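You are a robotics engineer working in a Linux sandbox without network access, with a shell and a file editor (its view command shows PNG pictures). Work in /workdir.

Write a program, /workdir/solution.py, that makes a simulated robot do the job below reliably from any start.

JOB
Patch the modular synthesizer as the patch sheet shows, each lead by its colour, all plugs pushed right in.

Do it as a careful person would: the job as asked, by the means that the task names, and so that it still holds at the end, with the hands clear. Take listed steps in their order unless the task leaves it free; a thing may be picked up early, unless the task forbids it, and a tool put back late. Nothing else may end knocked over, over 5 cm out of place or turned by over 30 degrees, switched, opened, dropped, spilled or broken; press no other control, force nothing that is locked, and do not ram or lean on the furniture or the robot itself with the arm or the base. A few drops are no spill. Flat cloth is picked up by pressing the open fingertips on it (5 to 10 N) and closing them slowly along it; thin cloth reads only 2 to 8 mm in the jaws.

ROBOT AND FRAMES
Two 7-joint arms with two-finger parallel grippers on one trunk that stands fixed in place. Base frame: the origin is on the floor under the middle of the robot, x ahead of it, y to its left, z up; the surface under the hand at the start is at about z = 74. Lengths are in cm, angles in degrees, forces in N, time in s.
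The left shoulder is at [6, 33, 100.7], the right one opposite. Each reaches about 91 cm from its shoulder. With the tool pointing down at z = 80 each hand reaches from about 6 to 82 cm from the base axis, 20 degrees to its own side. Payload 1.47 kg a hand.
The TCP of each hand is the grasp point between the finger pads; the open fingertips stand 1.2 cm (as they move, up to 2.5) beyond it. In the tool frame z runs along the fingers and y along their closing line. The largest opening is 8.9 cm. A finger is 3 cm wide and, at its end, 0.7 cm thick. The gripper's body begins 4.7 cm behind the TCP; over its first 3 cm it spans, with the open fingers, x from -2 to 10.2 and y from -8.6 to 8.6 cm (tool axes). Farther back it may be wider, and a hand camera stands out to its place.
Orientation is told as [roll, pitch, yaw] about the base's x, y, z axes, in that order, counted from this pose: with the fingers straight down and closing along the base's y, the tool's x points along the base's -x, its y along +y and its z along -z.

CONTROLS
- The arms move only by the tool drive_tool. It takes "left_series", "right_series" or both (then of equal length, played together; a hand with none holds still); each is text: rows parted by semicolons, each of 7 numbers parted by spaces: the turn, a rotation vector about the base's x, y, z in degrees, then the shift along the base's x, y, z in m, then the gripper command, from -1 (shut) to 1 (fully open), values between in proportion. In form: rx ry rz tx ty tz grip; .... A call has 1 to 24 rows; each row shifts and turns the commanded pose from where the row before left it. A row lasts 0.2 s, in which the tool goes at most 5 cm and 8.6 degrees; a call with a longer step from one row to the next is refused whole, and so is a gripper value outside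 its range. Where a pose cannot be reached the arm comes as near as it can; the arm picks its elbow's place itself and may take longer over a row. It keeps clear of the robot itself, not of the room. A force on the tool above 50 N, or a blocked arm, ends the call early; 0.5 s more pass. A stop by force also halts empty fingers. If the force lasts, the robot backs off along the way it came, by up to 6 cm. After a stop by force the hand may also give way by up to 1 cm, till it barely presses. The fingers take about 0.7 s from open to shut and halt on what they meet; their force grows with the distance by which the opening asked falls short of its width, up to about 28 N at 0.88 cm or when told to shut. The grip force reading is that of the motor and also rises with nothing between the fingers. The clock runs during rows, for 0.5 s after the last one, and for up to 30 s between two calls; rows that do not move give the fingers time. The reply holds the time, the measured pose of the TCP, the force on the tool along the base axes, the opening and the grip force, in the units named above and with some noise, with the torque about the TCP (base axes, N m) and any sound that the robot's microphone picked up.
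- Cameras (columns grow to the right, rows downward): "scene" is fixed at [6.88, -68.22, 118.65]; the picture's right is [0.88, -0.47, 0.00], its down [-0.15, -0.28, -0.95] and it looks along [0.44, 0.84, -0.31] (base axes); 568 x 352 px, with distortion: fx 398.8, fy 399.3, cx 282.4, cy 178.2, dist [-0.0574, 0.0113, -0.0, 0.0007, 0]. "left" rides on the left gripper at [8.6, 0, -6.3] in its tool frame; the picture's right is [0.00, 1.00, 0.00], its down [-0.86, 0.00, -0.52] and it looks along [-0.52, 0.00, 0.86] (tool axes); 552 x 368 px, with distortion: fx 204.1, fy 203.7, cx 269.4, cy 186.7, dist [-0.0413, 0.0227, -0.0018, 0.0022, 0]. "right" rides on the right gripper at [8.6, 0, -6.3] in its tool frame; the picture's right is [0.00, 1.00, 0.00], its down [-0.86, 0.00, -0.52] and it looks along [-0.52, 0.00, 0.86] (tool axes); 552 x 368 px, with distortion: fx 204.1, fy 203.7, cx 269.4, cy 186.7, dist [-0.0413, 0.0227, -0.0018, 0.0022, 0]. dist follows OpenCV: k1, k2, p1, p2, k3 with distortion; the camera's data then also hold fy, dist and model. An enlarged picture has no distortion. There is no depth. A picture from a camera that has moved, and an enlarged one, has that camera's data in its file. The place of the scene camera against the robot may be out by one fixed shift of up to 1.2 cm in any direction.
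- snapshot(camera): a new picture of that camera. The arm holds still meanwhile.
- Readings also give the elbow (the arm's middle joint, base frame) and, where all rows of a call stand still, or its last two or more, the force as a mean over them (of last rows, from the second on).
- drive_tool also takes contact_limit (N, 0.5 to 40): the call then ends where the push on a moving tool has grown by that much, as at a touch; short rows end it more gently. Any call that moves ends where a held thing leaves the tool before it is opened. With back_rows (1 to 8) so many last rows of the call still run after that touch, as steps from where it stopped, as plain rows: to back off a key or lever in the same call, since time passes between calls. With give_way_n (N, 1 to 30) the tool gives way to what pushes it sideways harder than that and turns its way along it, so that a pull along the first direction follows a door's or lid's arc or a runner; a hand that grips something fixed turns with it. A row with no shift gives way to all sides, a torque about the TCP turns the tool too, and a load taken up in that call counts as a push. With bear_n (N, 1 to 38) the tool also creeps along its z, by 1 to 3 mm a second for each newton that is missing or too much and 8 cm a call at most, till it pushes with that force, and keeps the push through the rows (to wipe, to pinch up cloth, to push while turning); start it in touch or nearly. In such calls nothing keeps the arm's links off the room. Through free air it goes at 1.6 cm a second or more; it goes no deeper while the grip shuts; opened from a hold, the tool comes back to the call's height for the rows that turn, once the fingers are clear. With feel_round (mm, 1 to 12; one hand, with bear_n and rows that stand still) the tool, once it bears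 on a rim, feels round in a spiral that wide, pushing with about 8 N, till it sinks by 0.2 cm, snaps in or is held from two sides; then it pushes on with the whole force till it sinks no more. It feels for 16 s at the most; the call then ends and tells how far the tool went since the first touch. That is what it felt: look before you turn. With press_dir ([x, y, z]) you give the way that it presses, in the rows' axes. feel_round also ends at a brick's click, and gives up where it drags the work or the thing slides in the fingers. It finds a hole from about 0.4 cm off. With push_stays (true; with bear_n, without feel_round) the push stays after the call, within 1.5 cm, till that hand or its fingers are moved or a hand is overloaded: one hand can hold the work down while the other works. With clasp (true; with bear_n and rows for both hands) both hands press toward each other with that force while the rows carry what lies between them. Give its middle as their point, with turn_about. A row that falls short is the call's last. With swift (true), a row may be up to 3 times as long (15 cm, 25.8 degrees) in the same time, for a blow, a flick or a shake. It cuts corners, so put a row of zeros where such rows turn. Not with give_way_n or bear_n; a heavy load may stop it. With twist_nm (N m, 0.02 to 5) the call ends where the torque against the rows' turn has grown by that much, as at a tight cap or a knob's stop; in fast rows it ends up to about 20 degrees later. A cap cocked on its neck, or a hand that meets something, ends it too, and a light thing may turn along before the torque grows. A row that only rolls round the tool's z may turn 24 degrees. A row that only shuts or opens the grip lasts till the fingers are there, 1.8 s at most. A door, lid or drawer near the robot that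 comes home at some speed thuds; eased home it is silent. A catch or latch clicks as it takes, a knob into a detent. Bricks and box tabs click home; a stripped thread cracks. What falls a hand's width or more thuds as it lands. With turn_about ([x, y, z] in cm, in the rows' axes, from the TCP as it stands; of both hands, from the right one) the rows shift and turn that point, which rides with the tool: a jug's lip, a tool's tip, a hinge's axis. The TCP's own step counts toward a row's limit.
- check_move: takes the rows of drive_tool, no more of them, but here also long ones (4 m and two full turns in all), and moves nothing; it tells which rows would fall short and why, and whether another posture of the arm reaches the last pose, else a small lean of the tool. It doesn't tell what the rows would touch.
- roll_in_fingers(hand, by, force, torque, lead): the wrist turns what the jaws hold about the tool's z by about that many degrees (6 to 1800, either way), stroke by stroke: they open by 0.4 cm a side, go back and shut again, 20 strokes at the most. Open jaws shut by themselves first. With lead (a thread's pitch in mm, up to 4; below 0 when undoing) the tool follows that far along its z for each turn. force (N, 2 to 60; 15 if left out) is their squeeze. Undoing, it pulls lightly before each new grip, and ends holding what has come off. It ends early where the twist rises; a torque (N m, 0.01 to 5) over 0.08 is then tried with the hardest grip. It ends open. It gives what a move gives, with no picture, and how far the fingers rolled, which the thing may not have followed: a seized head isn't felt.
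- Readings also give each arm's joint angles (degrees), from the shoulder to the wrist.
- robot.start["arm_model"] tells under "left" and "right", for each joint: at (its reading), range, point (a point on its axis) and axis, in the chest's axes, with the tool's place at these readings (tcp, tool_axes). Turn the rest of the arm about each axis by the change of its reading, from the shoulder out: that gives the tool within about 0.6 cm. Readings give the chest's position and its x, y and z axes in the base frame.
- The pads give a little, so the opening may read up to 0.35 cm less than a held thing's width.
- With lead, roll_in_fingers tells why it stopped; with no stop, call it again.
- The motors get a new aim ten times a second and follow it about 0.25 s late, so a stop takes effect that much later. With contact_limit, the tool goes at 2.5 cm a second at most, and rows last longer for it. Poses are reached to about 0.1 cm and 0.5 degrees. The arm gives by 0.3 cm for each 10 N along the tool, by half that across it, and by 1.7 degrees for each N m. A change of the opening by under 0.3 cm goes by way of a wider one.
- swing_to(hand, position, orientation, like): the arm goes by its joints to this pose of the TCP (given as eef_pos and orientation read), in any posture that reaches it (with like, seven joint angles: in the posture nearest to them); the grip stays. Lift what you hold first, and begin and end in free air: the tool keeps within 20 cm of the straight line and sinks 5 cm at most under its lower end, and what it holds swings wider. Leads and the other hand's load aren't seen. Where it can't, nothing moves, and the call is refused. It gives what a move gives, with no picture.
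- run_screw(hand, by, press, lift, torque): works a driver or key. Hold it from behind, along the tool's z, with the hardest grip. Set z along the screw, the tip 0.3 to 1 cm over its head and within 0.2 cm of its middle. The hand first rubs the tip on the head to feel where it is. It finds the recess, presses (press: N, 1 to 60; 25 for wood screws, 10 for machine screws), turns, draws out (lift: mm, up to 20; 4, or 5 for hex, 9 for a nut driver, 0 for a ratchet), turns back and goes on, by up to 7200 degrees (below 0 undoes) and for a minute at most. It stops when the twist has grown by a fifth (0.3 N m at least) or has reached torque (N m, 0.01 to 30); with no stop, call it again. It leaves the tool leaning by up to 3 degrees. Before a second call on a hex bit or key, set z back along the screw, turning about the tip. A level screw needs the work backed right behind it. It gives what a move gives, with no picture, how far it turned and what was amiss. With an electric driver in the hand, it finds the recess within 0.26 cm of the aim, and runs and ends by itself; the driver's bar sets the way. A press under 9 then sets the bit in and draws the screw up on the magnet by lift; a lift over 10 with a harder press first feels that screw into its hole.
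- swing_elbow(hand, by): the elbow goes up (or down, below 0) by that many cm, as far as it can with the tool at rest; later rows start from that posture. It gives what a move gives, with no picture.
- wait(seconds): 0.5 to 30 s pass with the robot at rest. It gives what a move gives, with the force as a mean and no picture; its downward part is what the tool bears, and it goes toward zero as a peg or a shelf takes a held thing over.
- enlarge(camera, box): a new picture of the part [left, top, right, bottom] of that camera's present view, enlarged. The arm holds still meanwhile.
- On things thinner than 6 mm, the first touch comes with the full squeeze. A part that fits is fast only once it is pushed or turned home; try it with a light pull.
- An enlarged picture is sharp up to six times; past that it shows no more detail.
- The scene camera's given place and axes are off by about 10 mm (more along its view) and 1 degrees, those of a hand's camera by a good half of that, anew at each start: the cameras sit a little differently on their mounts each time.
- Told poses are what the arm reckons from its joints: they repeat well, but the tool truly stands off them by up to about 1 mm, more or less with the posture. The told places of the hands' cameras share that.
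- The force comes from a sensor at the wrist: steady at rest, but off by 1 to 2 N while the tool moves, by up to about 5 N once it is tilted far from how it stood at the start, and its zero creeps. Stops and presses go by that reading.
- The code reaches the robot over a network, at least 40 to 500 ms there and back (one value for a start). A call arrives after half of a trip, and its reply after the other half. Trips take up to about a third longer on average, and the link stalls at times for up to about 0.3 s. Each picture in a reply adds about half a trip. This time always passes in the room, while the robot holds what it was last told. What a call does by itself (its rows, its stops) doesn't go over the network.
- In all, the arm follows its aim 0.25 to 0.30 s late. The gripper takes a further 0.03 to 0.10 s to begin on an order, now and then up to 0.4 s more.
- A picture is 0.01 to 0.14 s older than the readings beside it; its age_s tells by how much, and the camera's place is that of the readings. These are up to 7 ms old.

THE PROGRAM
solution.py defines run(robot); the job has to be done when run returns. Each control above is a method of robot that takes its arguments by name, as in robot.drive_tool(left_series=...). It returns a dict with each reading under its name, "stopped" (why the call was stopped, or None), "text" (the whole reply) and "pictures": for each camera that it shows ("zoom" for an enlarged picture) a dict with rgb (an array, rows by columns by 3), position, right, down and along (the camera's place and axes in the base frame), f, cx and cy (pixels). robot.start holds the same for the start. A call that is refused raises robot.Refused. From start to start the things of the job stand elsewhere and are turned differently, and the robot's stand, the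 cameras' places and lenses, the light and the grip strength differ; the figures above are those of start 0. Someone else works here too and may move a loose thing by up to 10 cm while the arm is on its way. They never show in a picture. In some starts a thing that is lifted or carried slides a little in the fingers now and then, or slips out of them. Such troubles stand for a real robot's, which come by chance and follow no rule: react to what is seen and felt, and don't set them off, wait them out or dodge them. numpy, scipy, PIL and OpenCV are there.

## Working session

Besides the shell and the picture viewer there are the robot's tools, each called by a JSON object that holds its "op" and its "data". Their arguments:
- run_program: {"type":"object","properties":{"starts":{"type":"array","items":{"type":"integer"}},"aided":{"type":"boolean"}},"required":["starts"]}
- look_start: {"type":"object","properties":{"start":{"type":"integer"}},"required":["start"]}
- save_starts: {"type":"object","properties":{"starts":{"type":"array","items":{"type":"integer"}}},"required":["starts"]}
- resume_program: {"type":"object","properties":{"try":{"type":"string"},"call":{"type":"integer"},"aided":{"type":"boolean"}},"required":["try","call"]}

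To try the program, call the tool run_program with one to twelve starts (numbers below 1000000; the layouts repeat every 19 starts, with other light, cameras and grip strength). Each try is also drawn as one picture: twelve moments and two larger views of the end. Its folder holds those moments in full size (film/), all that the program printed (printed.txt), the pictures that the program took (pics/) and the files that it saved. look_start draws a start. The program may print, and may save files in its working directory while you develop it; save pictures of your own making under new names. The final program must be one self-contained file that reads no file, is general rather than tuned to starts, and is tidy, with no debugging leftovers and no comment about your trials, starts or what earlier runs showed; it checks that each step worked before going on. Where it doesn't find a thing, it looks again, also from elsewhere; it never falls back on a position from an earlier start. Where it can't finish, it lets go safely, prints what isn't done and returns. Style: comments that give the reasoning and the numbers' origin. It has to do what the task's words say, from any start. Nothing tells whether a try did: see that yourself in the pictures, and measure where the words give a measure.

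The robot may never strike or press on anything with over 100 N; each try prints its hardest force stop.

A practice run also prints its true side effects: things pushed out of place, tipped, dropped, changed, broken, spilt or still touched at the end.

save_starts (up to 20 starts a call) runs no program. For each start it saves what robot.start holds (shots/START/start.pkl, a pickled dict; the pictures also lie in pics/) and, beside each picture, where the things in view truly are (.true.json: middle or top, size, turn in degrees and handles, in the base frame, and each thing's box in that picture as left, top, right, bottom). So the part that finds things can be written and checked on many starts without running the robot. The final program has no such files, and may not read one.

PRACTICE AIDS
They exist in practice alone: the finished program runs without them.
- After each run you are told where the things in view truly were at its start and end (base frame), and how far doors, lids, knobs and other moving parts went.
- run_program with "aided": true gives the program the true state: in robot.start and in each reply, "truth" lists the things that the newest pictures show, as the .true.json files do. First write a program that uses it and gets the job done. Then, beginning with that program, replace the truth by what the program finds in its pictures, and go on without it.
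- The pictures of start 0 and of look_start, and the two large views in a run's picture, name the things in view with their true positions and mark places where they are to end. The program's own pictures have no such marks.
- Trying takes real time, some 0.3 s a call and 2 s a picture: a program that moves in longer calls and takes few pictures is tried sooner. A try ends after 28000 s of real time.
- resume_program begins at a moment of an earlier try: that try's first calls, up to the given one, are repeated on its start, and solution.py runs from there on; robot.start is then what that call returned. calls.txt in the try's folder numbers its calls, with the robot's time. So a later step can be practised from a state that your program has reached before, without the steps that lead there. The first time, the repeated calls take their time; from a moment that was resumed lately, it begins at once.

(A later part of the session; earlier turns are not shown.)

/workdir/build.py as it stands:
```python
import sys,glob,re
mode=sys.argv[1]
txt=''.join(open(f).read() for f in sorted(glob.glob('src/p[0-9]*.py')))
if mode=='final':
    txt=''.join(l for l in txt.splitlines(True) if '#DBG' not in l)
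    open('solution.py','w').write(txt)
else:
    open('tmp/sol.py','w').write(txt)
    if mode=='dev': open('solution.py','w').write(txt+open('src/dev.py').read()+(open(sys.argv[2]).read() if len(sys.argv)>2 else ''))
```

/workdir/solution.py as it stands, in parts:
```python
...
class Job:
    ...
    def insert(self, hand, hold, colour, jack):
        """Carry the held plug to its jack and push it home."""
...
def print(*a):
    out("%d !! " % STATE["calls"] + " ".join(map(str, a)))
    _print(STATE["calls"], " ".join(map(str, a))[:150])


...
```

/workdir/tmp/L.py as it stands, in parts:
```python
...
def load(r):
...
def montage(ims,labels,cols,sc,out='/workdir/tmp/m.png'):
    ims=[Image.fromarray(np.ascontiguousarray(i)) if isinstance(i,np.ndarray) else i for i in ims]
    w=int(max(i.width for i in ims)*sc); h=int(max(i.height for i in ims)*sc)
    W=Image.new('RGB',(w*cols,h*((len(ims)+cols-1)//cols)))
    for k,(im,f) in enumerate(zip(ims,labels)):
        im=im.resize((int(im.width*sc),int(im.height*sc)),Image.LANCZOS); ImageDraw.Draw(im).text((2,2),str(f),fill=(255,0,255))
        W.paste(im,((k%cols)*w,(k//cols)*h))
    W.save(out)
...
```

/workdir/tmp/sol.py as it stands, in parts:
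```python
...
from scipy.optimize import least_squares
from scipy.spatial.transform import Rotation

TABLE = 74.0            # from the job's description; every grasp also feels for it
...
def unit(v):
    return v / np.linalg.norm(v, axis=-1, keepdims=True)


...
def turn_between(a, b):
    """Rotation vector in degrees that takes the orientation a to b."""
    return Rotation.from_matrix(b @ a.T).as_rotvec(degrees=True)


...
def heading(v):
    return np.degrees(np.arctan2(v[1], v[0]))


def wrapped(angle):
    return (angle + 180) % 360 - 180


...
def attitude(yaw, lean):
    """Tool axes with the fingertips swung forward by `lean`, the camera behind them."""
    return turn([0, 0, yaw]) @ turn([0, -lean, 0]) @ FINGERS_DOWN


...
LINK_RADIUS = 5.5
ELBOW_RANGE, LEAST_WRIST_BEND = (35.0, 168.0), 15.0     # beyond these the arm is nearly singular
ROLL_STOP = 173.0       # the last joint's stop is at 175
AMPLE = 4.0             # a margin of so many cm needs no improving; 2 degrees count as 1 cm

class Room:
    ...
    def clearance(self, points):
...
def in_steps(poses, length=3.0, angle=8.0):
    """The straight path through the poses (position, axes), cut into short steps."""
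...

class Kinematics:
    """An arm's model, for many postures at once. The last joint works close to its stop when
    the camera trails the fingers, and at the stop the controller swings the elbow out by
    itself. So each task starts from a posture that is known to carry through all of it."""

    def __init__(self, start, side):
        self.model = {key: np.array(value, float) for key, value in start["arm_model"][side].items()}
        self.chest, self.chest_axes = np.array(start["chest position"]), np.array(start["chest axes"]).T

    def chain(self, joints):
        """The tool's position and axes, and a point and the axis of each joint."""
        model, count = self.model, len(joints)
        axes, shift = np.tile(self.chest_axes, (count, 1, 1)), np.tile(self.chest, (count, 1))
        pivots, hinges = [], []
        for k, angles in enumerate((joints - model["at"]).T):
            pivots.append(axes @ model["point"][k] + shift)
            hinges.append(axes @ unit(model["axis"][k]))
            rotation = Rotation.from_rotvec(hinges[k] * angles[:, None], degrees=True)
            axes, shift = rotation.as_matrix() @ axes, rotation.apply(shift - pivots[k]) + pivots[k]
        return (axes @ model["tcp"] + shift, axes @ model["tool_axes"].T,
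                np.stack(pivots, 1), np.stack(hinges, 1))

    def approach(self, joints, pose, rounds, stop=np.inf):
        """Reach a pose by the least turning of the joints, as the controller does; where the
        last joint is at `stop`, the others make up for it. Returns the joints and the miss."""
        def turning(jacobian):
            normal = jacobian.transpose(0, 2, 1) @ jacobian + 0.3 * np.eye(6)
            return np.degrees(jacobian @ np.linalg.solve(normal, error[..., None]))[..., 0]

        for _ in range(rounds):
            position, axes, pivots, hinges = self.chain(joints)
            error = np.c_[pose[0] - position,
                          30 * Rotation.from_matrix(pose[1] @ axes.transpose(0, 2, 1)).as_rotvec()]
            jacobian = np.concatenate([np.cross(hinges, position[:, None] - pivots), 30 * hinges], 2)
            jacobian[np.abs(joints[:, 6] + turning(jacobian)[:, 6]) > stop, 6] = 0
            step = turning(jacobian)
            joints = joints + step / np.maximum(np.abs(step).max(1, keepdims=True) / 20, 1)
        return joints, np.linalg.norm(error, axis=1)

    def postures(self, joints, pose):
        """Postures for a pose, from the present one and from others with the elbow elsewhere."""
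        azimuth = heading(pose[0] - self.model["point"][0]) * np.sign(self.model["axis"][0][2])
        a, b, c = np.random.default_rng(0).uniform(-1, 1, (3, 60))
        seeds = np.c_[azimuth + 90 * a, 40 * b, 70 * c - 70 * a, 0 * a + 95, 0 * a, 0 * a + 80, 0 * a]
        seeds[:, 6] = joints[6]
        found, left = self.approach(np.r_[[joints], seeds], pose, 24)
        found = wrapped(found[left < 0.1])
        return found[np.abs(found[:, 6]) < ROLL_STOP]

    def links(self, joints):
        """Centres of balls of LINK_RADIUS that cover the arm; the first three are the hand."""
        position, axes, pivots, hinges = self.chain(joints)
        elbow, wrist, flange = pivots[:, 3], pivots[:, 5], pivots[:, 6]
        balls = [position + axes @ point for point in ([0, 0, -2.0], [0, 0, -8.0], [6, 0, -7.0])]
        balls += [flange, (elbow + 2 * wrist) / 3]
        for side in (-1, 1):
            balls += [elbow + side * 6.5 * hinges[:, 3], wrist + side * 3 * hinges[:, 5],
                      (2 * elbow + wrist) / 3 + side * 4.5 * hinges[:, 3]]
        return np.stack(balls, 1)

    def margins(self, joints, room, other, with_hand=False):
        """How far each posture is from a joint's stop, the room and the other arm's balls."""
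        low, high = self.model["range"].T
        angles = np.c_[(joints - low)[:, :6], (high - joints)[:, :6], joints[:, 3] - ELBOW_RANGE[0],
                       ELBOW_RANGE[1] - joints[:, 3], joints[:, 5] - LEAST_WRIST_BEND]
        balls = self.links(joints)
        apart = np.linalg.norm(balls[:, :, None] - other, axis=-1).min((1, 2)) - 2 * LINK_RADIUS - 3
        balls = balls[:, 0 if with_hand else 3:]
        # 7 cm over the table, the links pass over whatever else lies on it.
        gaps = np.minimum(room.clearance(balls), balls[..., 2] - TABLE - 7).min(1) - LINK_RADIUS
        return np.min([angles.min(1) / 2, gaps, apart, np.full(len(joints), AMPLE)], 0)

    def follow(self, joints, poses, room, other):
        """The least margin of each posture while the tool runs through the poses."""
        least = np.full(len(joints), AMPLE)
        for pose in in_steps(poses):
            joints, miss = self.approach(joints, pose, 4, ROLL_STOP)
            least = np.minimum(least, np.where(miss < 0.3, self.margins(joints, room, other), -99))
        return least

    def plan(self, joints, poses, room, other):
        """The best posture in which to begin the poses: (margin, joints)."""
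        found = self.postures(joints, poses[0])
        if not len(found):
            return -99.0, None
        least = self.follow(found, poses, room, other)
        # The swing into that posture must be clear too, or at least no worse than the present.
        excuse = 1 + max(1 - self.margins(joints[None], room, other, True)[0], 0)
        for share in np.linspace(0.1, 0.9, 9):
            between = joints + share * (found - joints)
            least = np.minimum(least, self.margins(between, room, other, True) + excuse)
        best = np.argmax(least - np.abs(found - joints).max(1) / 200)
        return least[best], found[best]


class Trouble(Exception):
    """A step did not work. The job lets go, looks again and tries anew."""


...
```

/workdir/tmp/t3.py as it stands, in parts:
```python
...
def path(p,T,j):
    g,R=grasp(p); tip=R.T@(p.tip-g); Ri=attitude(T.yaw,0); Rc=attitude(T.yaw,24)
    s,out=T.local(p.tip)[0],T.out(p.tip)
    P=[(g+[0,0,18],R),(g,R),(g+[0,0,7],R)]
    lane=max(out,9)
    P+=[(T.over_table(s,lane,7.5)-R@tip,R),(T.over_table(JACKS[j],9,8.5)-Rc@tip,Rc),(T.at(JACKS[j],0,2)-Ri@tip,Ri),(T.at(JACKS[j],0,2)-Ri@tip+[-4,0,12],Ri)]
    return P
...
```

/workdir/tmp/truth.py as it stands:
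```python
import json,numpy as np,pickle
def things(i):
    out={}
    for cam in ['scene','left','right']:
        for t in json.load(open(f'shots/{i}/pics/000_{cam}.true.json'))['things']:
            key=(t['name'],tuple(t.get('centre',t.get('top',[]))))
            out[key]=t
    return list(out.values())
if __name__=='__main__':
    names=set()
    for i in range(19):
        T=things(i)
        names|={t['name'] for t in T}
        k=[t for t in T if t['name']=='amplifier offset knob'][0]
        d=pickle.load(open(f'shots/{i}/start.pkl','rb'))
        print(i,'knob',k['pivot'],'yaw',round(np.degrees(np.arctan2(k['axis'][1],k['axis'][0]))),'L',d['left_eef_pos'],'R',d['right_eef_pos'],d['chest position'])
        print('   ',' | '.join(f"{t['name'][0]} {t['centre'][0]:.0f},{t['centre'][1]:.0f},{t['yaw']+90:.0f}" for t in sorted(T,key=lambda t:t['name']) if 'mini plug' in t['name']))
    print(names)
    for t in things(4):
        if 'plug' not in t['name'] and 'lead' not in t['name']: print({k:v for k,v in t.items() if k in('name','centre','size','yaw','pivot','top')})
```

View /workdir/runs/009_start0/film.png

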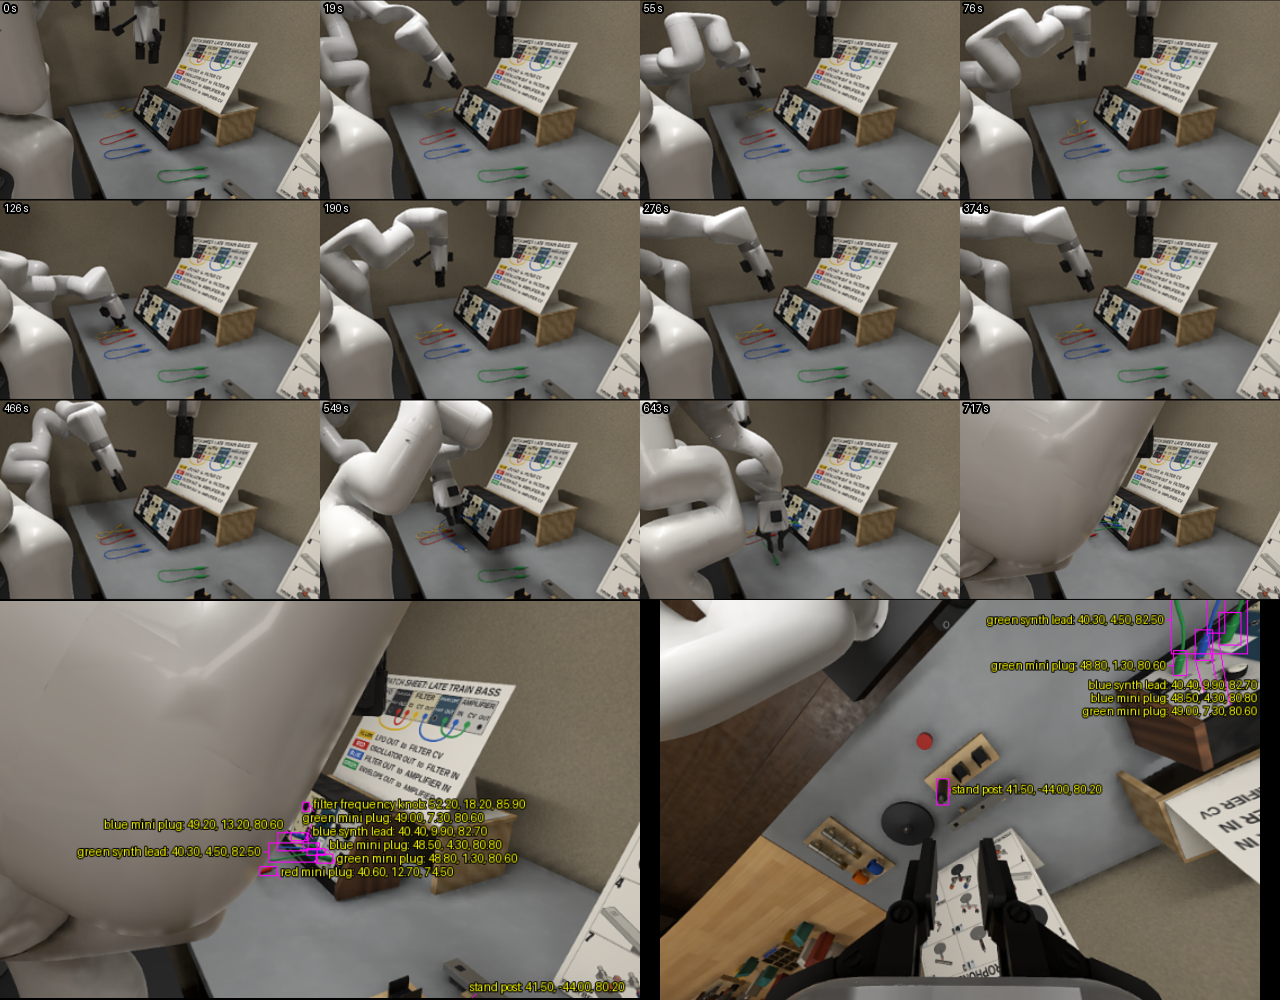

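```bash
cd /workdir && sed -n 1,30p runs/002_start0/solution.py | cut -c1-200; cut -c1-900 runs/002_start0/printed.txt | head -60; python3 - <<'E'
import sys; sys.path.insert(0,'tmp')
from truth import things
for i in range(19):
    print(i,[(t['name'],[round(v) for v in t.get('centre',t.get('top'))],[round(v) for v in t.get('size',[])]) for t in things(i) if not any(k in t['name'] for k in('plug','lead','knob'))])
E
```

```text
import numpy as np
def run(robot):
    r=robot.enlarge(camera='scene',box=[235,60,470,270])
    print(r['text'])
    print({k:v for k,v in r['pictures']['zoom'].items() if k!='rgb'}, r['pictures']['zoom']['rgb'].shape)
    r=robot.enlarge(camera='scene',box=[235,150,345,270])
    print({k:v for k,v in r['pictures']['zoom'].items() if k!='rgb'}, r['pictures']['zoom']['rgb'].shape)
    r=robot.enlarge(camera='right',box=[260,100,400,200])
    print({k:v for k,v in r['pictures']['zoom'].items() if k!='rgb'}, r['pictures']['zoom']['rgb'].shape)
    r=robot.drive_tool(right_series='0 0 0 -0.03 0 0 1;0 0 0 -0.03 0 0 1')
    print(r['text'], r.keys(), r['pictures'].keys())
    r=robot.check_move(right_series='0 -60 0 -0.05 0 -0.15 1')
    print(r)
    print(robot.start.get('truth'))
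    print([a for a in dir(robot) if not a.startswith('_')])
1.65 times; it has an f, cx and cy of its own
{'position': array([  6.88, -68.22, 118.65]), 'right': array([ 0.884 , -0.4674,  0.    ]), 'down': array([-0.1464, -0.2768, -0.9497]), 'along': array([ 0.4439,  0.8396, -0.3131]), 'f': 657.0, 'cx': 166.2, 'cy': 197.7, 'age_s': 0.066} (351, 568, 3)
{'position': array([  6.88, -68.22, 118.65]), 'right': array([ 0.884 , -0.4674,  0.    ]), 'down': array([-0.1464, -0.2768, -0.9497]), 'along': array([ 0.4439,  0.8396, -0.3131]), 'f': 1163.1, 'cx': 261.6, 'cy': 82.3, 'age_s': 0.044} (351, 568, 3)
{'position': array([ 30.4 ,  -3.59, 115.81]), 'right': array([ 3.e-04,  1.e+00, -4.e-04]), 'down': array([8.565e-01, 1.000e-04, 5.161e-01]), 'along': array([ 5.161e-01, -5.000e-04, -8.565e-01]), 'f': 749.9, 'cx': 50.9, 'cy': 322.2, 'age_s': 0.045} (372, 552, 3)
clock: 1.3
left_eef_pos: [31.85, 22.71, 118.45]
left_orientation: [0.1, 0.0, 0.0]
left_wrist_force: [0.1, -0.1, 0.0]
left_wrist_torque: [0.03, 0.02, 0.0]
left_opening: 8.89
left_finger_force: 0.1
left_joint angles: [68.1, -39.2, -25.0, 109.6, -16.3, 106.3, -136.5]
left_elbow: [2.51, 47.6, 126.39]
right_eef_pos: [32.96, -3.69, 109.48]
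right_orientation: [0.0, -0.1, 0.0]
right_wrist_force: [0.2, -0.1, -0.2]
right_wrist_torque: [-0.01, 0.03, 0.0]
right_opening: 8.89
right_finger_force: 0.1
right_joint angles: [39.8, -15.5, 6.5, 111.9, 1.7, 83.4, -134.2]
right_elbow: [3.5, -34.31, 130.29]
right joints allow a turn about the tool's z of: [360.0, -40.0]
chest position: [0.01, -0.02, 100.68]
chest axes: [[1.0, 0.0, -0.0001], [0.0, 1.0, 0.0001], [0.0001, -0.0001, 1.0]] dict_keys(['stopped', 'text', 'clock', 'left_eef_pos', 'left_orientation', 'left_wrist_force', 'left_wrist_torque', 'left_opening', 'left_finger_force', 'left_joint angles', 'left_elbow', 'right_eef_pos', 'right_orientation', 'right_wrist_force', 'right_wrist_torque', 'right_opening', 'right_finger_force', 'right_joint angles', 'right_elbow', "right joints allow a turn about the tool's z of", 'chest position', 'chest axes', 'truth', 'pictures']) dict_keys([])
{'stopped': None, 'text': 'every row is in reach', 'every row is in reach': '', 'truth': [{'name': 'yellow synth lead', 'centre': [41.3, 40.6, 74.3], 'corners': [[36.2, 40.6, 74.2], [38.0, 36.8, 74.2], [48.7, 41.6, 74.5], [45.8, 45.1, 74.5]], 'top_z': 74.5}, {'name': 'yellow mini plug', 'centre': [48.0, 46.1, 74.5], 'size': [1.1, 1.0, 5.2], 'yaw': -66.0, 'tilt': 90, 'foot_top_z': [74.0, 75.0]}, {'name': 'yellow mini plug', 'centre': [50.8, 42.5, 74.5], 'size': [1.1, 1.0, 5.2], 'yaw': -66.0, 'tilt': 90, 'foot_top_z': [74.0, 75.0]}, {'name': 'red synth lead', 'centre': [32.0, 13.6, 74.3], 'corners': [[26.8, 14.3, 74.2], [27.5, 10.6, 74.2], [38.2, 12.3, 74.5], [38.7, 16.9, 74.5]], 'top_z': 74.5}, {'name': 'red mini plug', 'centre': [41.1, 17.3, 74.5], 'size': [1.1, 1.0, 5.2], 'yaw': -81.0, 'tilt': 90, 'foot_top_z': [74.0, 75.0]}, {'name': 'red mini plug', 'centre': [40.6, 12.7, 74.5], 'size
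[{'name': 'yellow synth lead', 'centre': [41.3, 40.6, 74.3], 'corners': [[36.2, 40.6, 74.2], [38.0, 36.8, 74.2], [48.7, 41.6, 74.5], [45.8, 45.1, 74.5]], 'top_z': 74.5}, {'name': 'yellow mini plug', 'centre': [48.0, 46.1, 74.5], 'size': [1.1, 1.0, 5.2], 'yaw': -66.0, 'tilt': 90, 'foot_top_z': [74.0, 75.0]}, {'name': 'yellow mini plug', 'centre': [50.8, 42.5, 74.5], 'size': [1.1, 1.0, 5.2], 'yaw': -66.0, 'tilt': 90, 'foot_top_z': [74.0, 75.0]}, {'name': 'red synth lead', 'centre': [32.0, 13.6, 74.3], 'corners': [[26.8, 14.3, 74.2], [27.5, 10.6, 74.2], [38.2, 12.3, 74.5], [38.7, 16.9, 74.5]], 'top_z': 74.5}, {'name': 'red mini plug', 'centre': [41.1, 17.3, 74.5], 'size': [1.1, 1.0, 5.2], 'yaw': -81.0, 'tilt': 90, 'foot_top_z': [74.0, 75.0]}, {'name': 'red mini plug', 'centre': [40.6, 12.7, 74.5], 'size': [1.1, 1.0, 5.2], 'yaw': -81.0, 'tilt': 90, 'foot_top_z': [74.0, 75.0]}, {'name': 'blue
['Refused', 'start']
0 []
1 []
2 []
3 []
4 []
5 []
6 []
7 []
8 []
9 []
10 []
11 []
12 []
13 []
14 []
15 []
16 []
17 []
18 []
```

```bash
cd /workdir && python3 -c "
import pickle,numpy as np
d=pickle.load(open('shots/0/start.pkl','rb'))
for s in ('left','right'):
  for k,v in d['arm_model'][s].items(): print(s,k,v)
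for i in range(19):
  d=pickle.load(open(f'shots/{i}/start.pkl','rb')); print(i,d['left_eef_pos'],d['left_joint angles'],d['right_eef_pos'],d['right_joint angles'],d['pictures']['scene']['position'])
"; python3 - <<'E'
import sys; sys.path.insert(0,'/workdir/tmp')
from L import *
ims=[Image.open(f'/workdir/shots/{i}/pics/000_scene.png').convert('RGB') for i in range(19)]
montage(ims[:12],range(12),3,0.85)
E
```

```text
left at [68.16, -39.15, -25.03, 109.54, -16.28, 106.31, -136.48]
left range [[-175.0, 175.0], [-116.0, 118.0], [-175.0, 175.0], [-3.0, 181.0], [-175.0, 175.0], [-95.0, 178.0], [-175.0, 175.0]]
left point [[6.0, 33.0, 0.0], [6.0, 33.0, 0.0], [-0.88, 50.17, 22.72], [2.55, 47.57, 25.73], [26.34, 27.88, 42.45], [26.34, 27.88, 42.45], [31.85, 22.67, 32.74]]
left axis [[0.0, 0.0, -1.0], [0.9282, 0.372, 0.0], [0.2348, -0.586, -0.7755], [0.719, 0.6416, -0.2671], [-0.695, 0.6624, -0.2797], [0.6895, 0.7243, 0.0021], [-0.0007, -0.0023, 1.0]]
left slides [False, False, False, False, False, False, False]
left tcp [31.86, 22.7, 17.76]
left tool_axes [[-1.0, 0.0012, -0.0007], [0.0012, 1.0, 0.0023], [0.0007, 0.0023, -1.0]]
right at [37.74, -6.97, 3.63, 103.51, 0.46, 83.46, -138.73]
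right range [[-175.0, 175.0], [-116.0, 118.0], [-175.0, 175.0], [-3.0, 181.0], [-175.0, 175.0], [-95.0, 178.0], [-175.0, 175.0]]
right point [[6.0, -33.0, 0.0], [6.0, -33.0, 0.0], [3.19, -35.18, 29.08], [7.1, -31.73, 29.72], [33.29, -8.65, 33.51], [33.29, -8.65, 33.51], [38.99, -3.63, 23.81]]
right axis [[0.0, 0.0, 1.0], [-0.6121, 0.7908, 0.0], [-0.0959, -0.0743, 0.9926], [-0.6606, 0.7507, -0.0077], [0.7464, 0.6556, -0.1141], [-0.6599, 0.7513, 0.0004], [-0.0004, 0.0001, -1.0]]
right slides [False, False, False, False, False, False, False]
right tcp [38.99, -3.63, 8.83]
right tool_axes [[-1.0, -0.0004, 0.0004], [-0.0004, 1.0, 0.0001], [-0.0004, 0.0001, -1.0]]
0 [31.84, 22.71, 118.45] [68.2, -39.1, -25.0, 109.5, -16.3, 106.3, -136.5] [38.98, -3.61, 109.53] [37.7, -7.0, 3.6, 103.5, 0.5, 83.5, -138.7] [  6.88 -68.22 118.65]
1 [33.34, 20.59, 112.58] [44.3, -34.1, -13.0, 120.5, -7.3, 92.9, -146.8] [37.33, -11.95, 108.6] [54.1, -20.5, -16.4, 116.9, -5.7, 82.9, -140.6] [ 24.82 -70.74 121.91]
2 [38.11, 9.04, 110.79] [49.0, -14.8, -10.4, 108.9, -2.7, 85.7, -140.7] [39.79, -23.65, 108.72] [76.9, -38.3, -42.6, 119.7, -24.8, 90.4, -139.1] [ 15.98 -75.2  113.93]
3 [36.59, 13.93, 117.31] [53.5, -20.0, -16.0, 101.9, -5.5, 97.4, -142.3] [38.81, -25.1, 109.01] [75.5, -41.3, -41.3, 120.8, -25.8, 92.5, -139.2] [ 24.31 -82.5  124.48]
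4 [36.5, 14.34, 109.4] [49.8, -24.1, -14.2, 118.7, -5.8, 84.7, -142.7] [37.22, -12.15, 109.09] [56.6, -21.1, -18.4, 116.3, -6.5, 83.8, -139.9] [ -0.23 -55.94 126.43]
5 [37.63, 10.93, 115.12] [50.6, -16.1, -12.6, 102.7, -3.5, 93.0, -141.6] [33.89, -19.65, 111.27] [63.5, -36.6, -25.0, 121.5, -14.6, 92.4, -137.6] [  6.51 -76.08 112.53]
6 [35.46, 16.65, 116.95] [45.9, -24.3, -11.8, 106.3, -4.9, 97.5, -145.5] [36.11, -15.15, 115.98] [57.0, -23.6, -19.0, 106.5, -7.6, 95.8, -141.2] [ 16.3  -78.   113.26]
7 [41.19, 33.96, 108.64] [-100.0, -68.4, 47.8, 115.4, 48.9, 114.1, 127.0] [38.66, -6.23, 116.08] [34.9, -8.1, 3.9, 93.8, 0.6, 94.4, -141.2] [ 19.02 -69.71 116.85]
8 [34.56, 18.38, 112.53] [68.4, -34.5, -27.5, 117.5, -15.2, 93.8, -135.8] [37.07, -12.66, 108.8] [56.7, -22.0, -18.8, 117.5, -7.0, 83.5, -140.0] [ -0.77 -60.2  126.97]
9 [35.44, 29.78, 114.51] [57.7, -41.2, -30.0, 116.0, -19.5, 100.6, -149.4] [38.24, -8.56, 110.97] [43.4, -13.9, -5.3, 108.0, -1.3, 85.8, -141.6] [ 11.78 -61.   122.56]
10 [37.81, 26.62, 108.82] [38.3, -32.0, -19.5, 124.4, -10.2, 86.2, -157.7] [38.37, -8.13, 108.78] [44.7, -13.7, -6.1, 111.4, -1.5, 82.2, -141.0] [ 29.55 -73.24 113.01]
11 [36.57, 14.04, 117.68] [49.9, -19.6, -13.5, 101.2, -4.5, 97.9, -143.4] [36.15, -14.93, 118.04] [65.9, -23.2, -24.9, 101.6, -9.5, 99.4, -139.0] [ 16.82 -75.13 124.65]
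12 [42.21, 25.19, 107.79] [52.2, -25.5, -31.5, 119.2, -13.1, 83.1, -155.2] [38.52, -7.26, 113.44] [35.8, -11.0, 2.3, 101.2, 0.4, 89.8, -142.0] [  1.13 -61.52 123.87]
13 [36.75, 13.58, 118.55] [46.1, -18.0, -10.4, 98.6, -3.3, 99.1, -144.3] [43.68, -21.99, 107.74] [78.4, -28.3, -48.3, 115.0, -20.9, 85.1, -144.5] [ 16.02 -76.03 124.46]
14 [36.92, 13.03, 108.14] [42.7, -21.6, -8.0, 119.3, -2.9, 82.1, -144.2] [33.17, -20.8, 113.64] [64.3, -38.0, -24.7, 118.1, -15.1, 97.0, -137.5] [  5.58 -75.47 116.1 ]
15 [36.46, 14.33, 117.85] [76.9, -24.3, -32.0, 100.9, -12.8, 99.8, -135.0] [35.41, -16.7, 113.2] [61.8, -29.0, -23.0, 114.3, -10.9, 92.7, -139.2] [ 18.76 -74.97 117.3 ]
16 [37.32, 12.01, 108.26] [63.8, -21.9, -24.1, 117.5, -8.8, 82.7, -137.6] [36.74, -13.51, 117.22] [57.9, -19.9, -19.1, 101.6, -6.5, 97.2, -141.0] [  0.92 -72.4  112.72]
17 [37.65, 10.73, 111.12] [48.4, -17.4, -10.8, 110.6, -3.2, 86.4, -141.7] [35.68, -16.12, 113.93] [69.1, -29.1, -27.5, 112.0, -13.0, 94.1, -136.3] [ 16.75 -84.26 123.04]
18 [32.5, 21.89, 116.48] [67.5, -39.0, -25.5, 113.1, -16.1, 102.6, -136.4] [38.12, -9.03, 116.17] [43.5, -12.3, -5.7, 97.7, -1.2, 94.5, -142.1] [ 29.69 -78.21 118.17]
```

View /workdir/tmp/m.png

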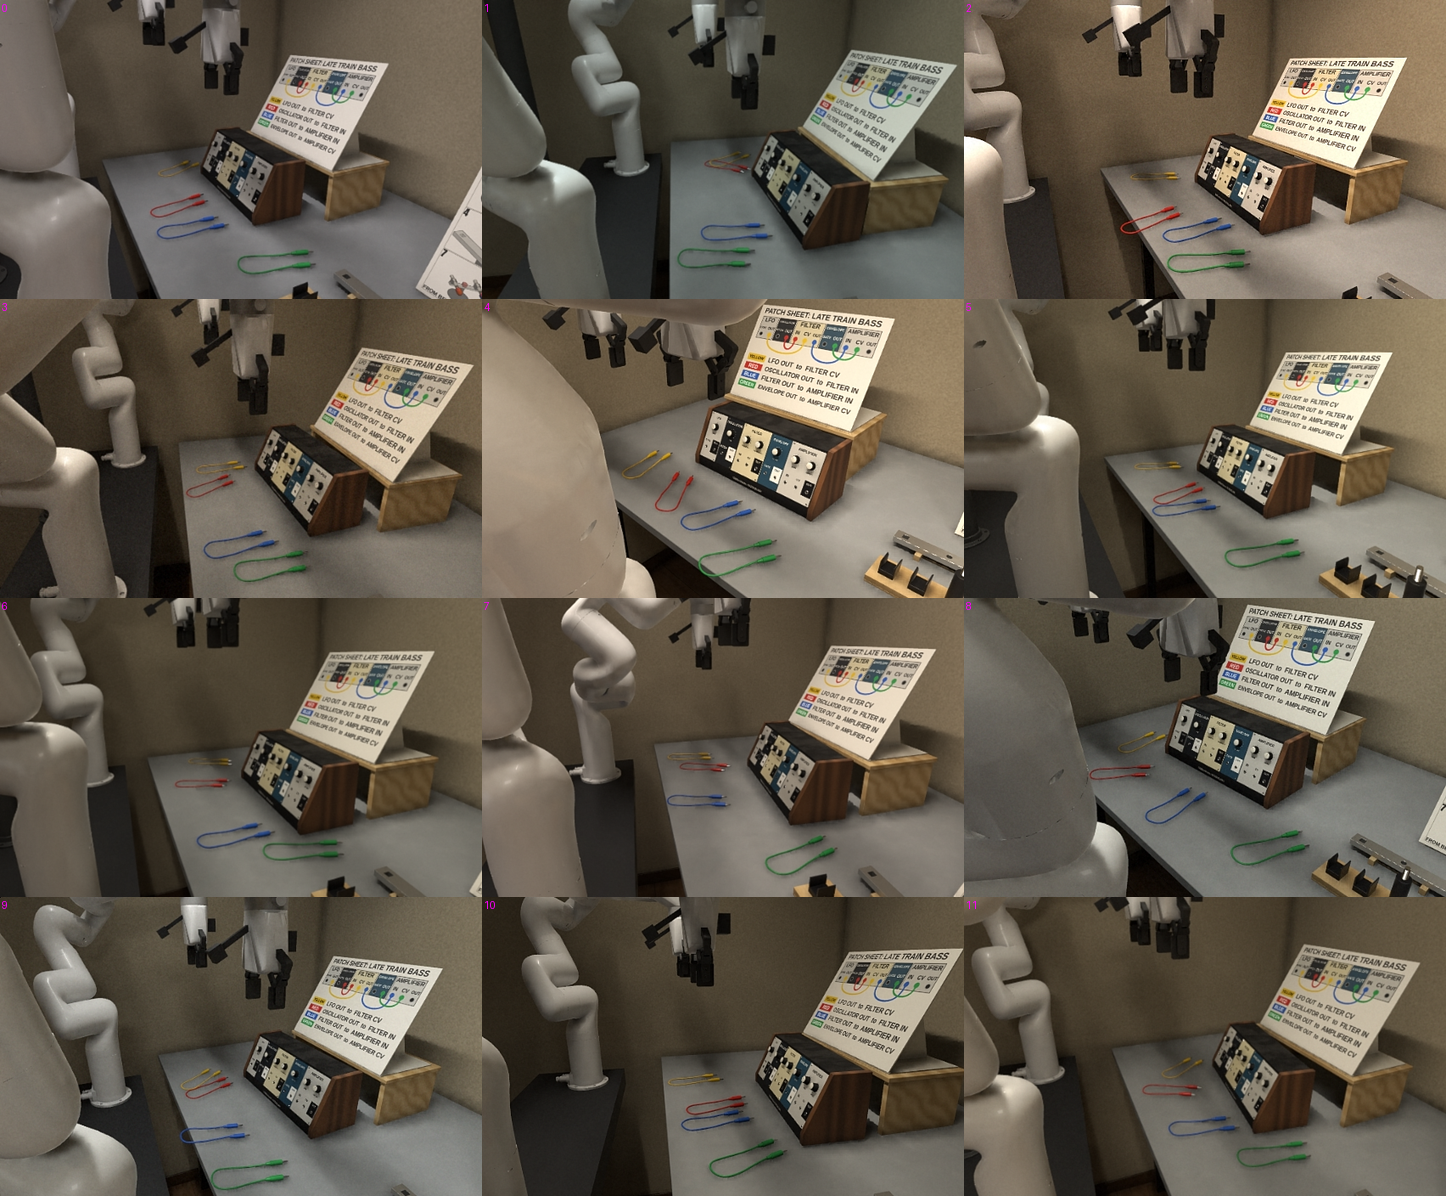

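```bash
cd /workdir && cp -r src src_v1 && python3 - <<'E'
import re
s=open('src/p5_arm.py').read()
a=s.index('class Kinematics:'); b=s.index('class Trouble')
new='''class Kinematics:
    """An arm's model, for many postures at once. The last joint works close to its stop when
    the camera trails the fingers, and at the stop the controller swings the elbow out by
    itself. So each task starts from a posture that is known to carry through all of it."""

    def __init__(self, start, side):
        model = {key: np.array(value, float) for key, value in start["arm_model"][side].items()}
        chest, axes = np.array(start["chest position"]), np.array(start["chest axes"])
        pivots, hinges = chest + model["point"] @ axes, unit(model["axis"]) @ axes
        self.at, (self.low, self.high) = model["at"], model["range"].T
        self.shoulder, self.sense = pivots[0], np.sign(hinges[0, 2])
        self.tool, self.lines, self.twists = np.eye(4), np.zeros((7, 4, 2)), np.zeros((7, 4, 4))
        self.tool[:3] = np.c_[(model["tool_axes"] @ axes).T, chest + model["tcp"] @ axes]
        self.lines[:, :3], self.lines[:, 3, 0] = np.stack([pivots, hinges], -1), 1
        self.twists[:, :3, :3] = np.cross(np.eye(3), hinges[:, None])
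        self.twists[:, :3, 3] = np.cross(pivots, hinges)

    def chain(self, joints):
        """The tool's position and axes, and a point and the axis of each joint."""
        angles = np.radians(joints - self.at)[..., None, None]
        frames = np.eye(4) + np.sin(angles) * self.twists + (1 - np.cos(angles)) * (self.twists @ self.twists)
        for k in range(1, 7):
            frames[:, k] = frames[:, k - 1] @ frames[:, k]
        tool, lines = frames[:, 6] @ self.tool, frames @ self.lines
        return tool[:, :3, 3], tool[:, :3, :3], lines[..., :3, 0], lines[..., :3, 1]

    def pose(self, joints):
        position, axes = self.chain(joints[None])[:2]
        return position[0], axes[0]

    def approach(self, joints, pose, rounds, stop=np.inf):
        """Reach a pose by the least turning of the joints, as the controller does; where the
        last joint is at `stop`, the others make up for it. Returns the joints and the miss."""
        def turning(jacobian):
            normal = jacobian.transpose(0, 2, 1) @ jacobian + 0.3 * np.eye(6)
            return np.degrees(jacobian @ np.linalg.solve(normal, error[..., None]))[..., 0]

        for _ in range(rounds):
            position, axes, pivots, hinges = self.chain(joints)
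            error = np.c_[pose[0] - position,       # a radian counts as much as 30 cm
                          30 * Rotation.from_matrix(pose[1] @ axes.transpose(0, 2, 1)).as_rotvec()]
            jacobian = np.concatenate([np.cross(hinges, position[:, None] - pivots), 30 * hinges], 2)
            step = turning(jacobian)
            stopped = np.abs(joints[:, 6] + step[:, 6]) > np.maximum(stop, np.abs(joints[:, 6]))
            if stopped.any():
                jacobian[stopped, 6] = 0
                step = turning(jacobian)
            joints = joints + step / np.maximum(np.abs(step).max(1, keepdims=True) / 20, 1)
        return joints, np.linalg.norm(error, axis=1)

    def postures(self, pose):
        """Distinct postures for a pose, with the elbow on either side and the wrist bent either way."""
        azimuth = heading(pose[0] - self.shoulder) * self.sense
        seeds = np.array([[azimuth + swivel, lift, -0.8 * swivel, 110, twist, 60, 0]
                          for swivel in range(-90, 91, 15) for lift in (-35, 25) for twist in (-60, 0, 60)], float)
        for rounds in (6, 14):
            seeds[:, 6] = 0         # any roll will do: it is wrapped into its range afterwards
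            axes = self.chain(seeds)[1]
            seeds[:, 6] = -self.sense * np.degrees(np.arctan2(axes[..., 1] @ pose[1][:, 0], axes[..., 0] @ pose[1][:, 0]))
            seeds, miss = self.approach(seeds, pose, rounds)
        found = wrapped(seeds[miss < 0.1])
        found = found[(np.abs(found) < POSTURE_LIMITS).all(1)]
        return found[np.unique(np.round(found / 15), axis=0, return_index=True)[1]]

    def links(self, joints):
        """Centres of balls of LINK_RADIUS that cover the arm; the first three are the hand."""
        position, axes, pivots, hinges = self.chain(joints)
        elbow, wrist, flange = pivots[:, 3], pivots[:, 5], pivots[:, 6]
        balls = [position + axes @ point for point in ([0, 0, -2.0], [0, 0, -8.0], [6, 0, -7.0])]
        balls += [flange, (elbow + 2 * wrist) / 3]
        for side in (-1, 1):
            balls += [elbow + side * 6.5 * hinges[:, 3], wrist + side * 3 * hinges[:, 5],
                      (2 * elbow + wrist) / 3 + side * 4.5 * hinges[:, 3]]
        return np.stack(balls, 1)

    def margins(self, joints, room, other, with_hand=False):
        """How far each posture is from a joint's stop, the room and the other arm's balls."""
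        angles = np.c_[(joints - self.low)[:, :6], (self.high - joints)[:, :6],
                       joints[:, 3] - ELBOW_RANGE[0], ELBOW_RANGE[1] - joints[:, 3]]
        balls = self.links(joints)
        apart = cdist(balls.reshape(-1, 3), other).reshape(len(joints), -1).min(1) - 2 * LINK_RADIUS - 3
        balls = balls[:, 0 if with_hand else 3:]
        # 7 cm over the table, the links pass over whatever else lies on it.
        gaps = np.minimum(room.clearance(balls), balls[..., 2] - TABLE - 7).min(1) - LINK_RADIUS
        return np.min([angles.min(1) / 2, gaps, apart, np.full(len(joints), AMPLE)], 0)

    def follow(self, joints, poses, room, other):
        """The least margin of each posture while the tool runs through the poses."""
        least, alive = np.full(len(joints), AMPLE), np.arange(len(joints))
        for pose in in_steps(poses):
            if len(alive):
                moved, miss = self.approach(joints, pose, 3, ROLL_STOP)
                # Near a singular posture a small step takes a large turn of some joint.
                haste = (FASTEST_JOINT - np.abs(moved - joints).max(1)) / 2
                margin = np.where(miss < 0.5, np.minimum(self.margins(moved, room, other), haste), -99)
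                least[alive] = np.minimum(least[alive], margin)
                joints, alive = moved[margin > -2], alive[margin > -2]
        return least

    def plan(self, poses, room, other):
        """Postures in which to begin the poses, and the margin of each."""
        found = self.postures(poses[0])
        return found, self.follow(found, poses, room, other)

    def swing_is_clear(self, start, end, room, other):
        """Whether the way by the joints is clear, or at least no tighter than its ends."""
        margins = self.margins(np.linspace(start, end, 16), room, other, with_hand=True)
        return margins.min() > min(margins[0], margins[-1], 1.0) - 0.5


'''
s=s[:a]+new+s[b:]
s=s.replace('ELBOW_RANGE, LEAST_WRIST_BEND = (35.0, 168.0), 15.0     # beyond these the arm is nearly singular\n','ELBOW_RANGE = (35.0, 176.0)       # from nearly stretched to folded\nFASTEST_JOINT = 26.0    # degrees for one step of a path\n')
s=s.replace("AMPLE = 4.0 ","POSTURE_LIMITS = np.array([150, 80, 115, 180, 120, 180, ROLL_STOP])     # elbow up, wrist not flipped\nAMPLE = 4.0 ")
open('src/p5_arm.py','w').write(s)
s=open('src/p1_geometry.py').read()
s=s.replace("from scipy.spatial.transform","from scipy.spatial.distance import cdist\nfrom scipy.spatial.transform")
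open('src/p1_geometry.py','w').write(s)
E
python3 build.py lib; cat > tmp/t6.py <<'E'
import sys,time,pickle; sys.path.insert(0,'tmp')
from sol import *; from truth import things; from t1 import true_panel
np.set_printoptions(precision=1,suppress=True,linewidth=170)
d=pickle.load(open('shots/0/start.pkl','rb'))
for h in('left','right'):
    K=Kinematics(d,h); q=np.array(d[h+'_joint angles']); print(K.pose(q), K.sense)
    q2=q+[0,0,0,0,0,0,10]; print(turn_between(K.pose(q)[1],K.pose(q2)[1]))
    for home in ([0,-35,0,115,0,100,-120],[0,-55,0,130,0,105,-120],[0,-50,0,115,0,115,-120]): print(home,K.pose(np.array(home,float))[0], K.chain(np.array([home],float))[2][0,3])
    t=time.time(); f=K.postures((np.array([45,10,80.]),attitude(0,24))); print(len(f),time.time()-t); print(f)
E
python3 tmp/t6.py
```

```text
(array([ 31.9,  22.7, 118.5]), array([[-1.,  0.,  0.],
       [ 0.,  1.,  0.],
       [-0.,  0., -1.]])) -1.0
[-0. -0. 10.]
[0, -35, 0, 115, 0, 100, -120] [ 33.5  33.  116.6] [ -6.5  33.  127.7]
[0, -55, 0, 130, 0, 105, -120] [ 23.7  33.  113.5] [-15.   33.  121.8]
[0, -50, 0, 115, 0, 115, -120] [ 22.3  33.  120.4] [-13.1  33.  123.5]
22 0.010857343673706055
[[ -62.5  -43.   106.7  141.8   73.    22.2  166.6]
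 [ -66.5  -34.7  111.1  143.2   63.    14.7  172.6]
 [ -27.2   15.8   56.7  141.6  -75.    24.2  -85.3]
 [  -7.9   10.7   36.7  142.4  -68.5   18.3  -88.8]
 [  -9.1   10.9   37.9  142.4  -68.9   18.6  -88.6]
 [   7.1    9.1   21.5  143.   -64.8   15.7  -91.1]
 [  -4.7   10.3   33.4  142.6  -67.7   17.7  -89.3]
 [  -0.8    9.8   29.5  142.7  -66.7   17.   -89.9]
 [  16.5    8.6   12.   143.3  -62.6   14.4  -92.6]
 [  29.     8.3   -0.5  143.7  -59.7   12.9  -94.6]
 [  50.5    8.7  -21.8  144.6  -53.6   10.4  -98.9]
 [  44.2    8.4  -15.6  144.3  -55.6   11.1  -97.5]
 [  63.8    9.6  -34.7  145.4  -48.1    8.7 -103. ]
 [  77.    11.3  -47.   146.5  -39.4    6.7 -109.6]
 [  89.    13.9  -56.8  148.1  -24.     4.7 -121.4]
 [  92.8   15.2  -59.2  148.6  -15.6    4.1 -127.9]
 [  90.2   14.3  -57.6  148.2  -21.6    4.4 -123.3]
 [  97.7   17.4  -61.2  149.    -0.3    3.7 -139.6]
 [ 100.8   19.3  -61.9  148.7   12.9    3.9 -149.7]
 [ 104.3   22.3  -62.6  147.6   29.5    5.2 -162.5]
 [ 104.6   22.7  -62.7  147.4   31.     5.4 -163.6]
 [ 106.1   24.2  -63.3  146.7   37.6    6.4 -168.7]]
(array([ 39. ,  -3.7, 109.5]), array([[-1.,  0., -0.],
       [ 0.,  1.,  0.],
       [ 0.,  0., -1.]])) 1.0
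[ -0.   0. -10.]
[0, -35, 0, 115, 0, 100, -120] [ 33.5 -33.  116.6] [ -6.5 -33.  127.7]
[0, -55, 0, 130, 0, 105, -120] [ 23.7 -33.  113.5] [-15.  -33.  121.8]
[0, -50, 0, 115, 0, 115, -120] [ 22.3 -33.  120.4] [-13.1 -33.  123.5]
31 0.010168075561523438
[[ -67.6  -56.1  114.8  113.    52.7   34.6 -157.4]
 [ -63.1  -67.7  106.   111.4   66.9   44.6 -164.2]
 [ -65.8  -59.9  111.7  112.4   57.9   37.8 -160.1]
 [ -66.7  -57.9  113.3  112.7   55.2   36.1 -158.8]
 [   0.2   48.3   62.5  110.4  -81.1   58.8  -76.3]
 [  21.8   32.2   33.2  112.   -61.4   40.3  -82.8]
 [  18.9   33.3   36.7  111.8  -63.6   41.9  -81.8]
 [  17.    34.2   39.   111.6  -65.    43.   -81.2]
 [  10.    38.3   48.   111.1  -70.8   48.   -79. ]
 [  33.4   29.    19.7  112.9  -53.3   35.   -86.9]
 [  36.2   28.5   16.5  113.1  -51.4   33.9  -88. ]
 [  27.    30.5   27.   112.4  -57.7   37.7  -84.6]
 [  47.7   27.3    3.9  114.1  -43.4   30.1  -92.7]
 [  42.6   27.7    9.5  113.6  -47.    31.7  -90.5]
 [  65.4   27.8  -15.   115.5  -29.    25.5 -102. ]
 [  53.5   27.2   -2.5  114.5  -39.    28.4  -95.4]
 [  82.    31.1  -31.8  116.7  -10.2   22.6 -115.1]
 [  75.2   29.4  -25.   116.3  -18.8   23.6 -109. ]
 [  68.1   28.2  -17.8  115.8  -26.3   24.9 -103.8]
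 [  91.5   34.9  -41.1  116.8    4.8   22.3 -125.8]
 [  94.2   36.4  -43.8  116.7    9.8   22.6 -129.3]
 [  83.4   31.6  -33.1  116.7   -8.2   22.5 -116.4]
 [  85.5   32.3  -35.3  116.8   -5.1   22.3 -118.7]
 [ 105.5   45.7  -55.7  115.    34.5   27.  -146.3]
 [ 108.3   49.2  -59.2  114.3   41.5   29.3 -150.8]
 [  98.6   39.3  -48.2  116.3   18.7   23.5 -135.6]
 [ 100.8   41.1  -50.5  116.    23.7   24.4 -139. ]
 [ 112.1   55.5  -64.7  113.1   51.8   34.2 -156.9]
 [ 112.4   56.   -65.2  113.    52.6   34.6 -157.4]
 [ 114.1   59.6  -68.   112.5   57.5   37.6 -160. ]
 [ 113.6   58.6  -67.2  112.6   56.1   36.7 -159.2]]
```

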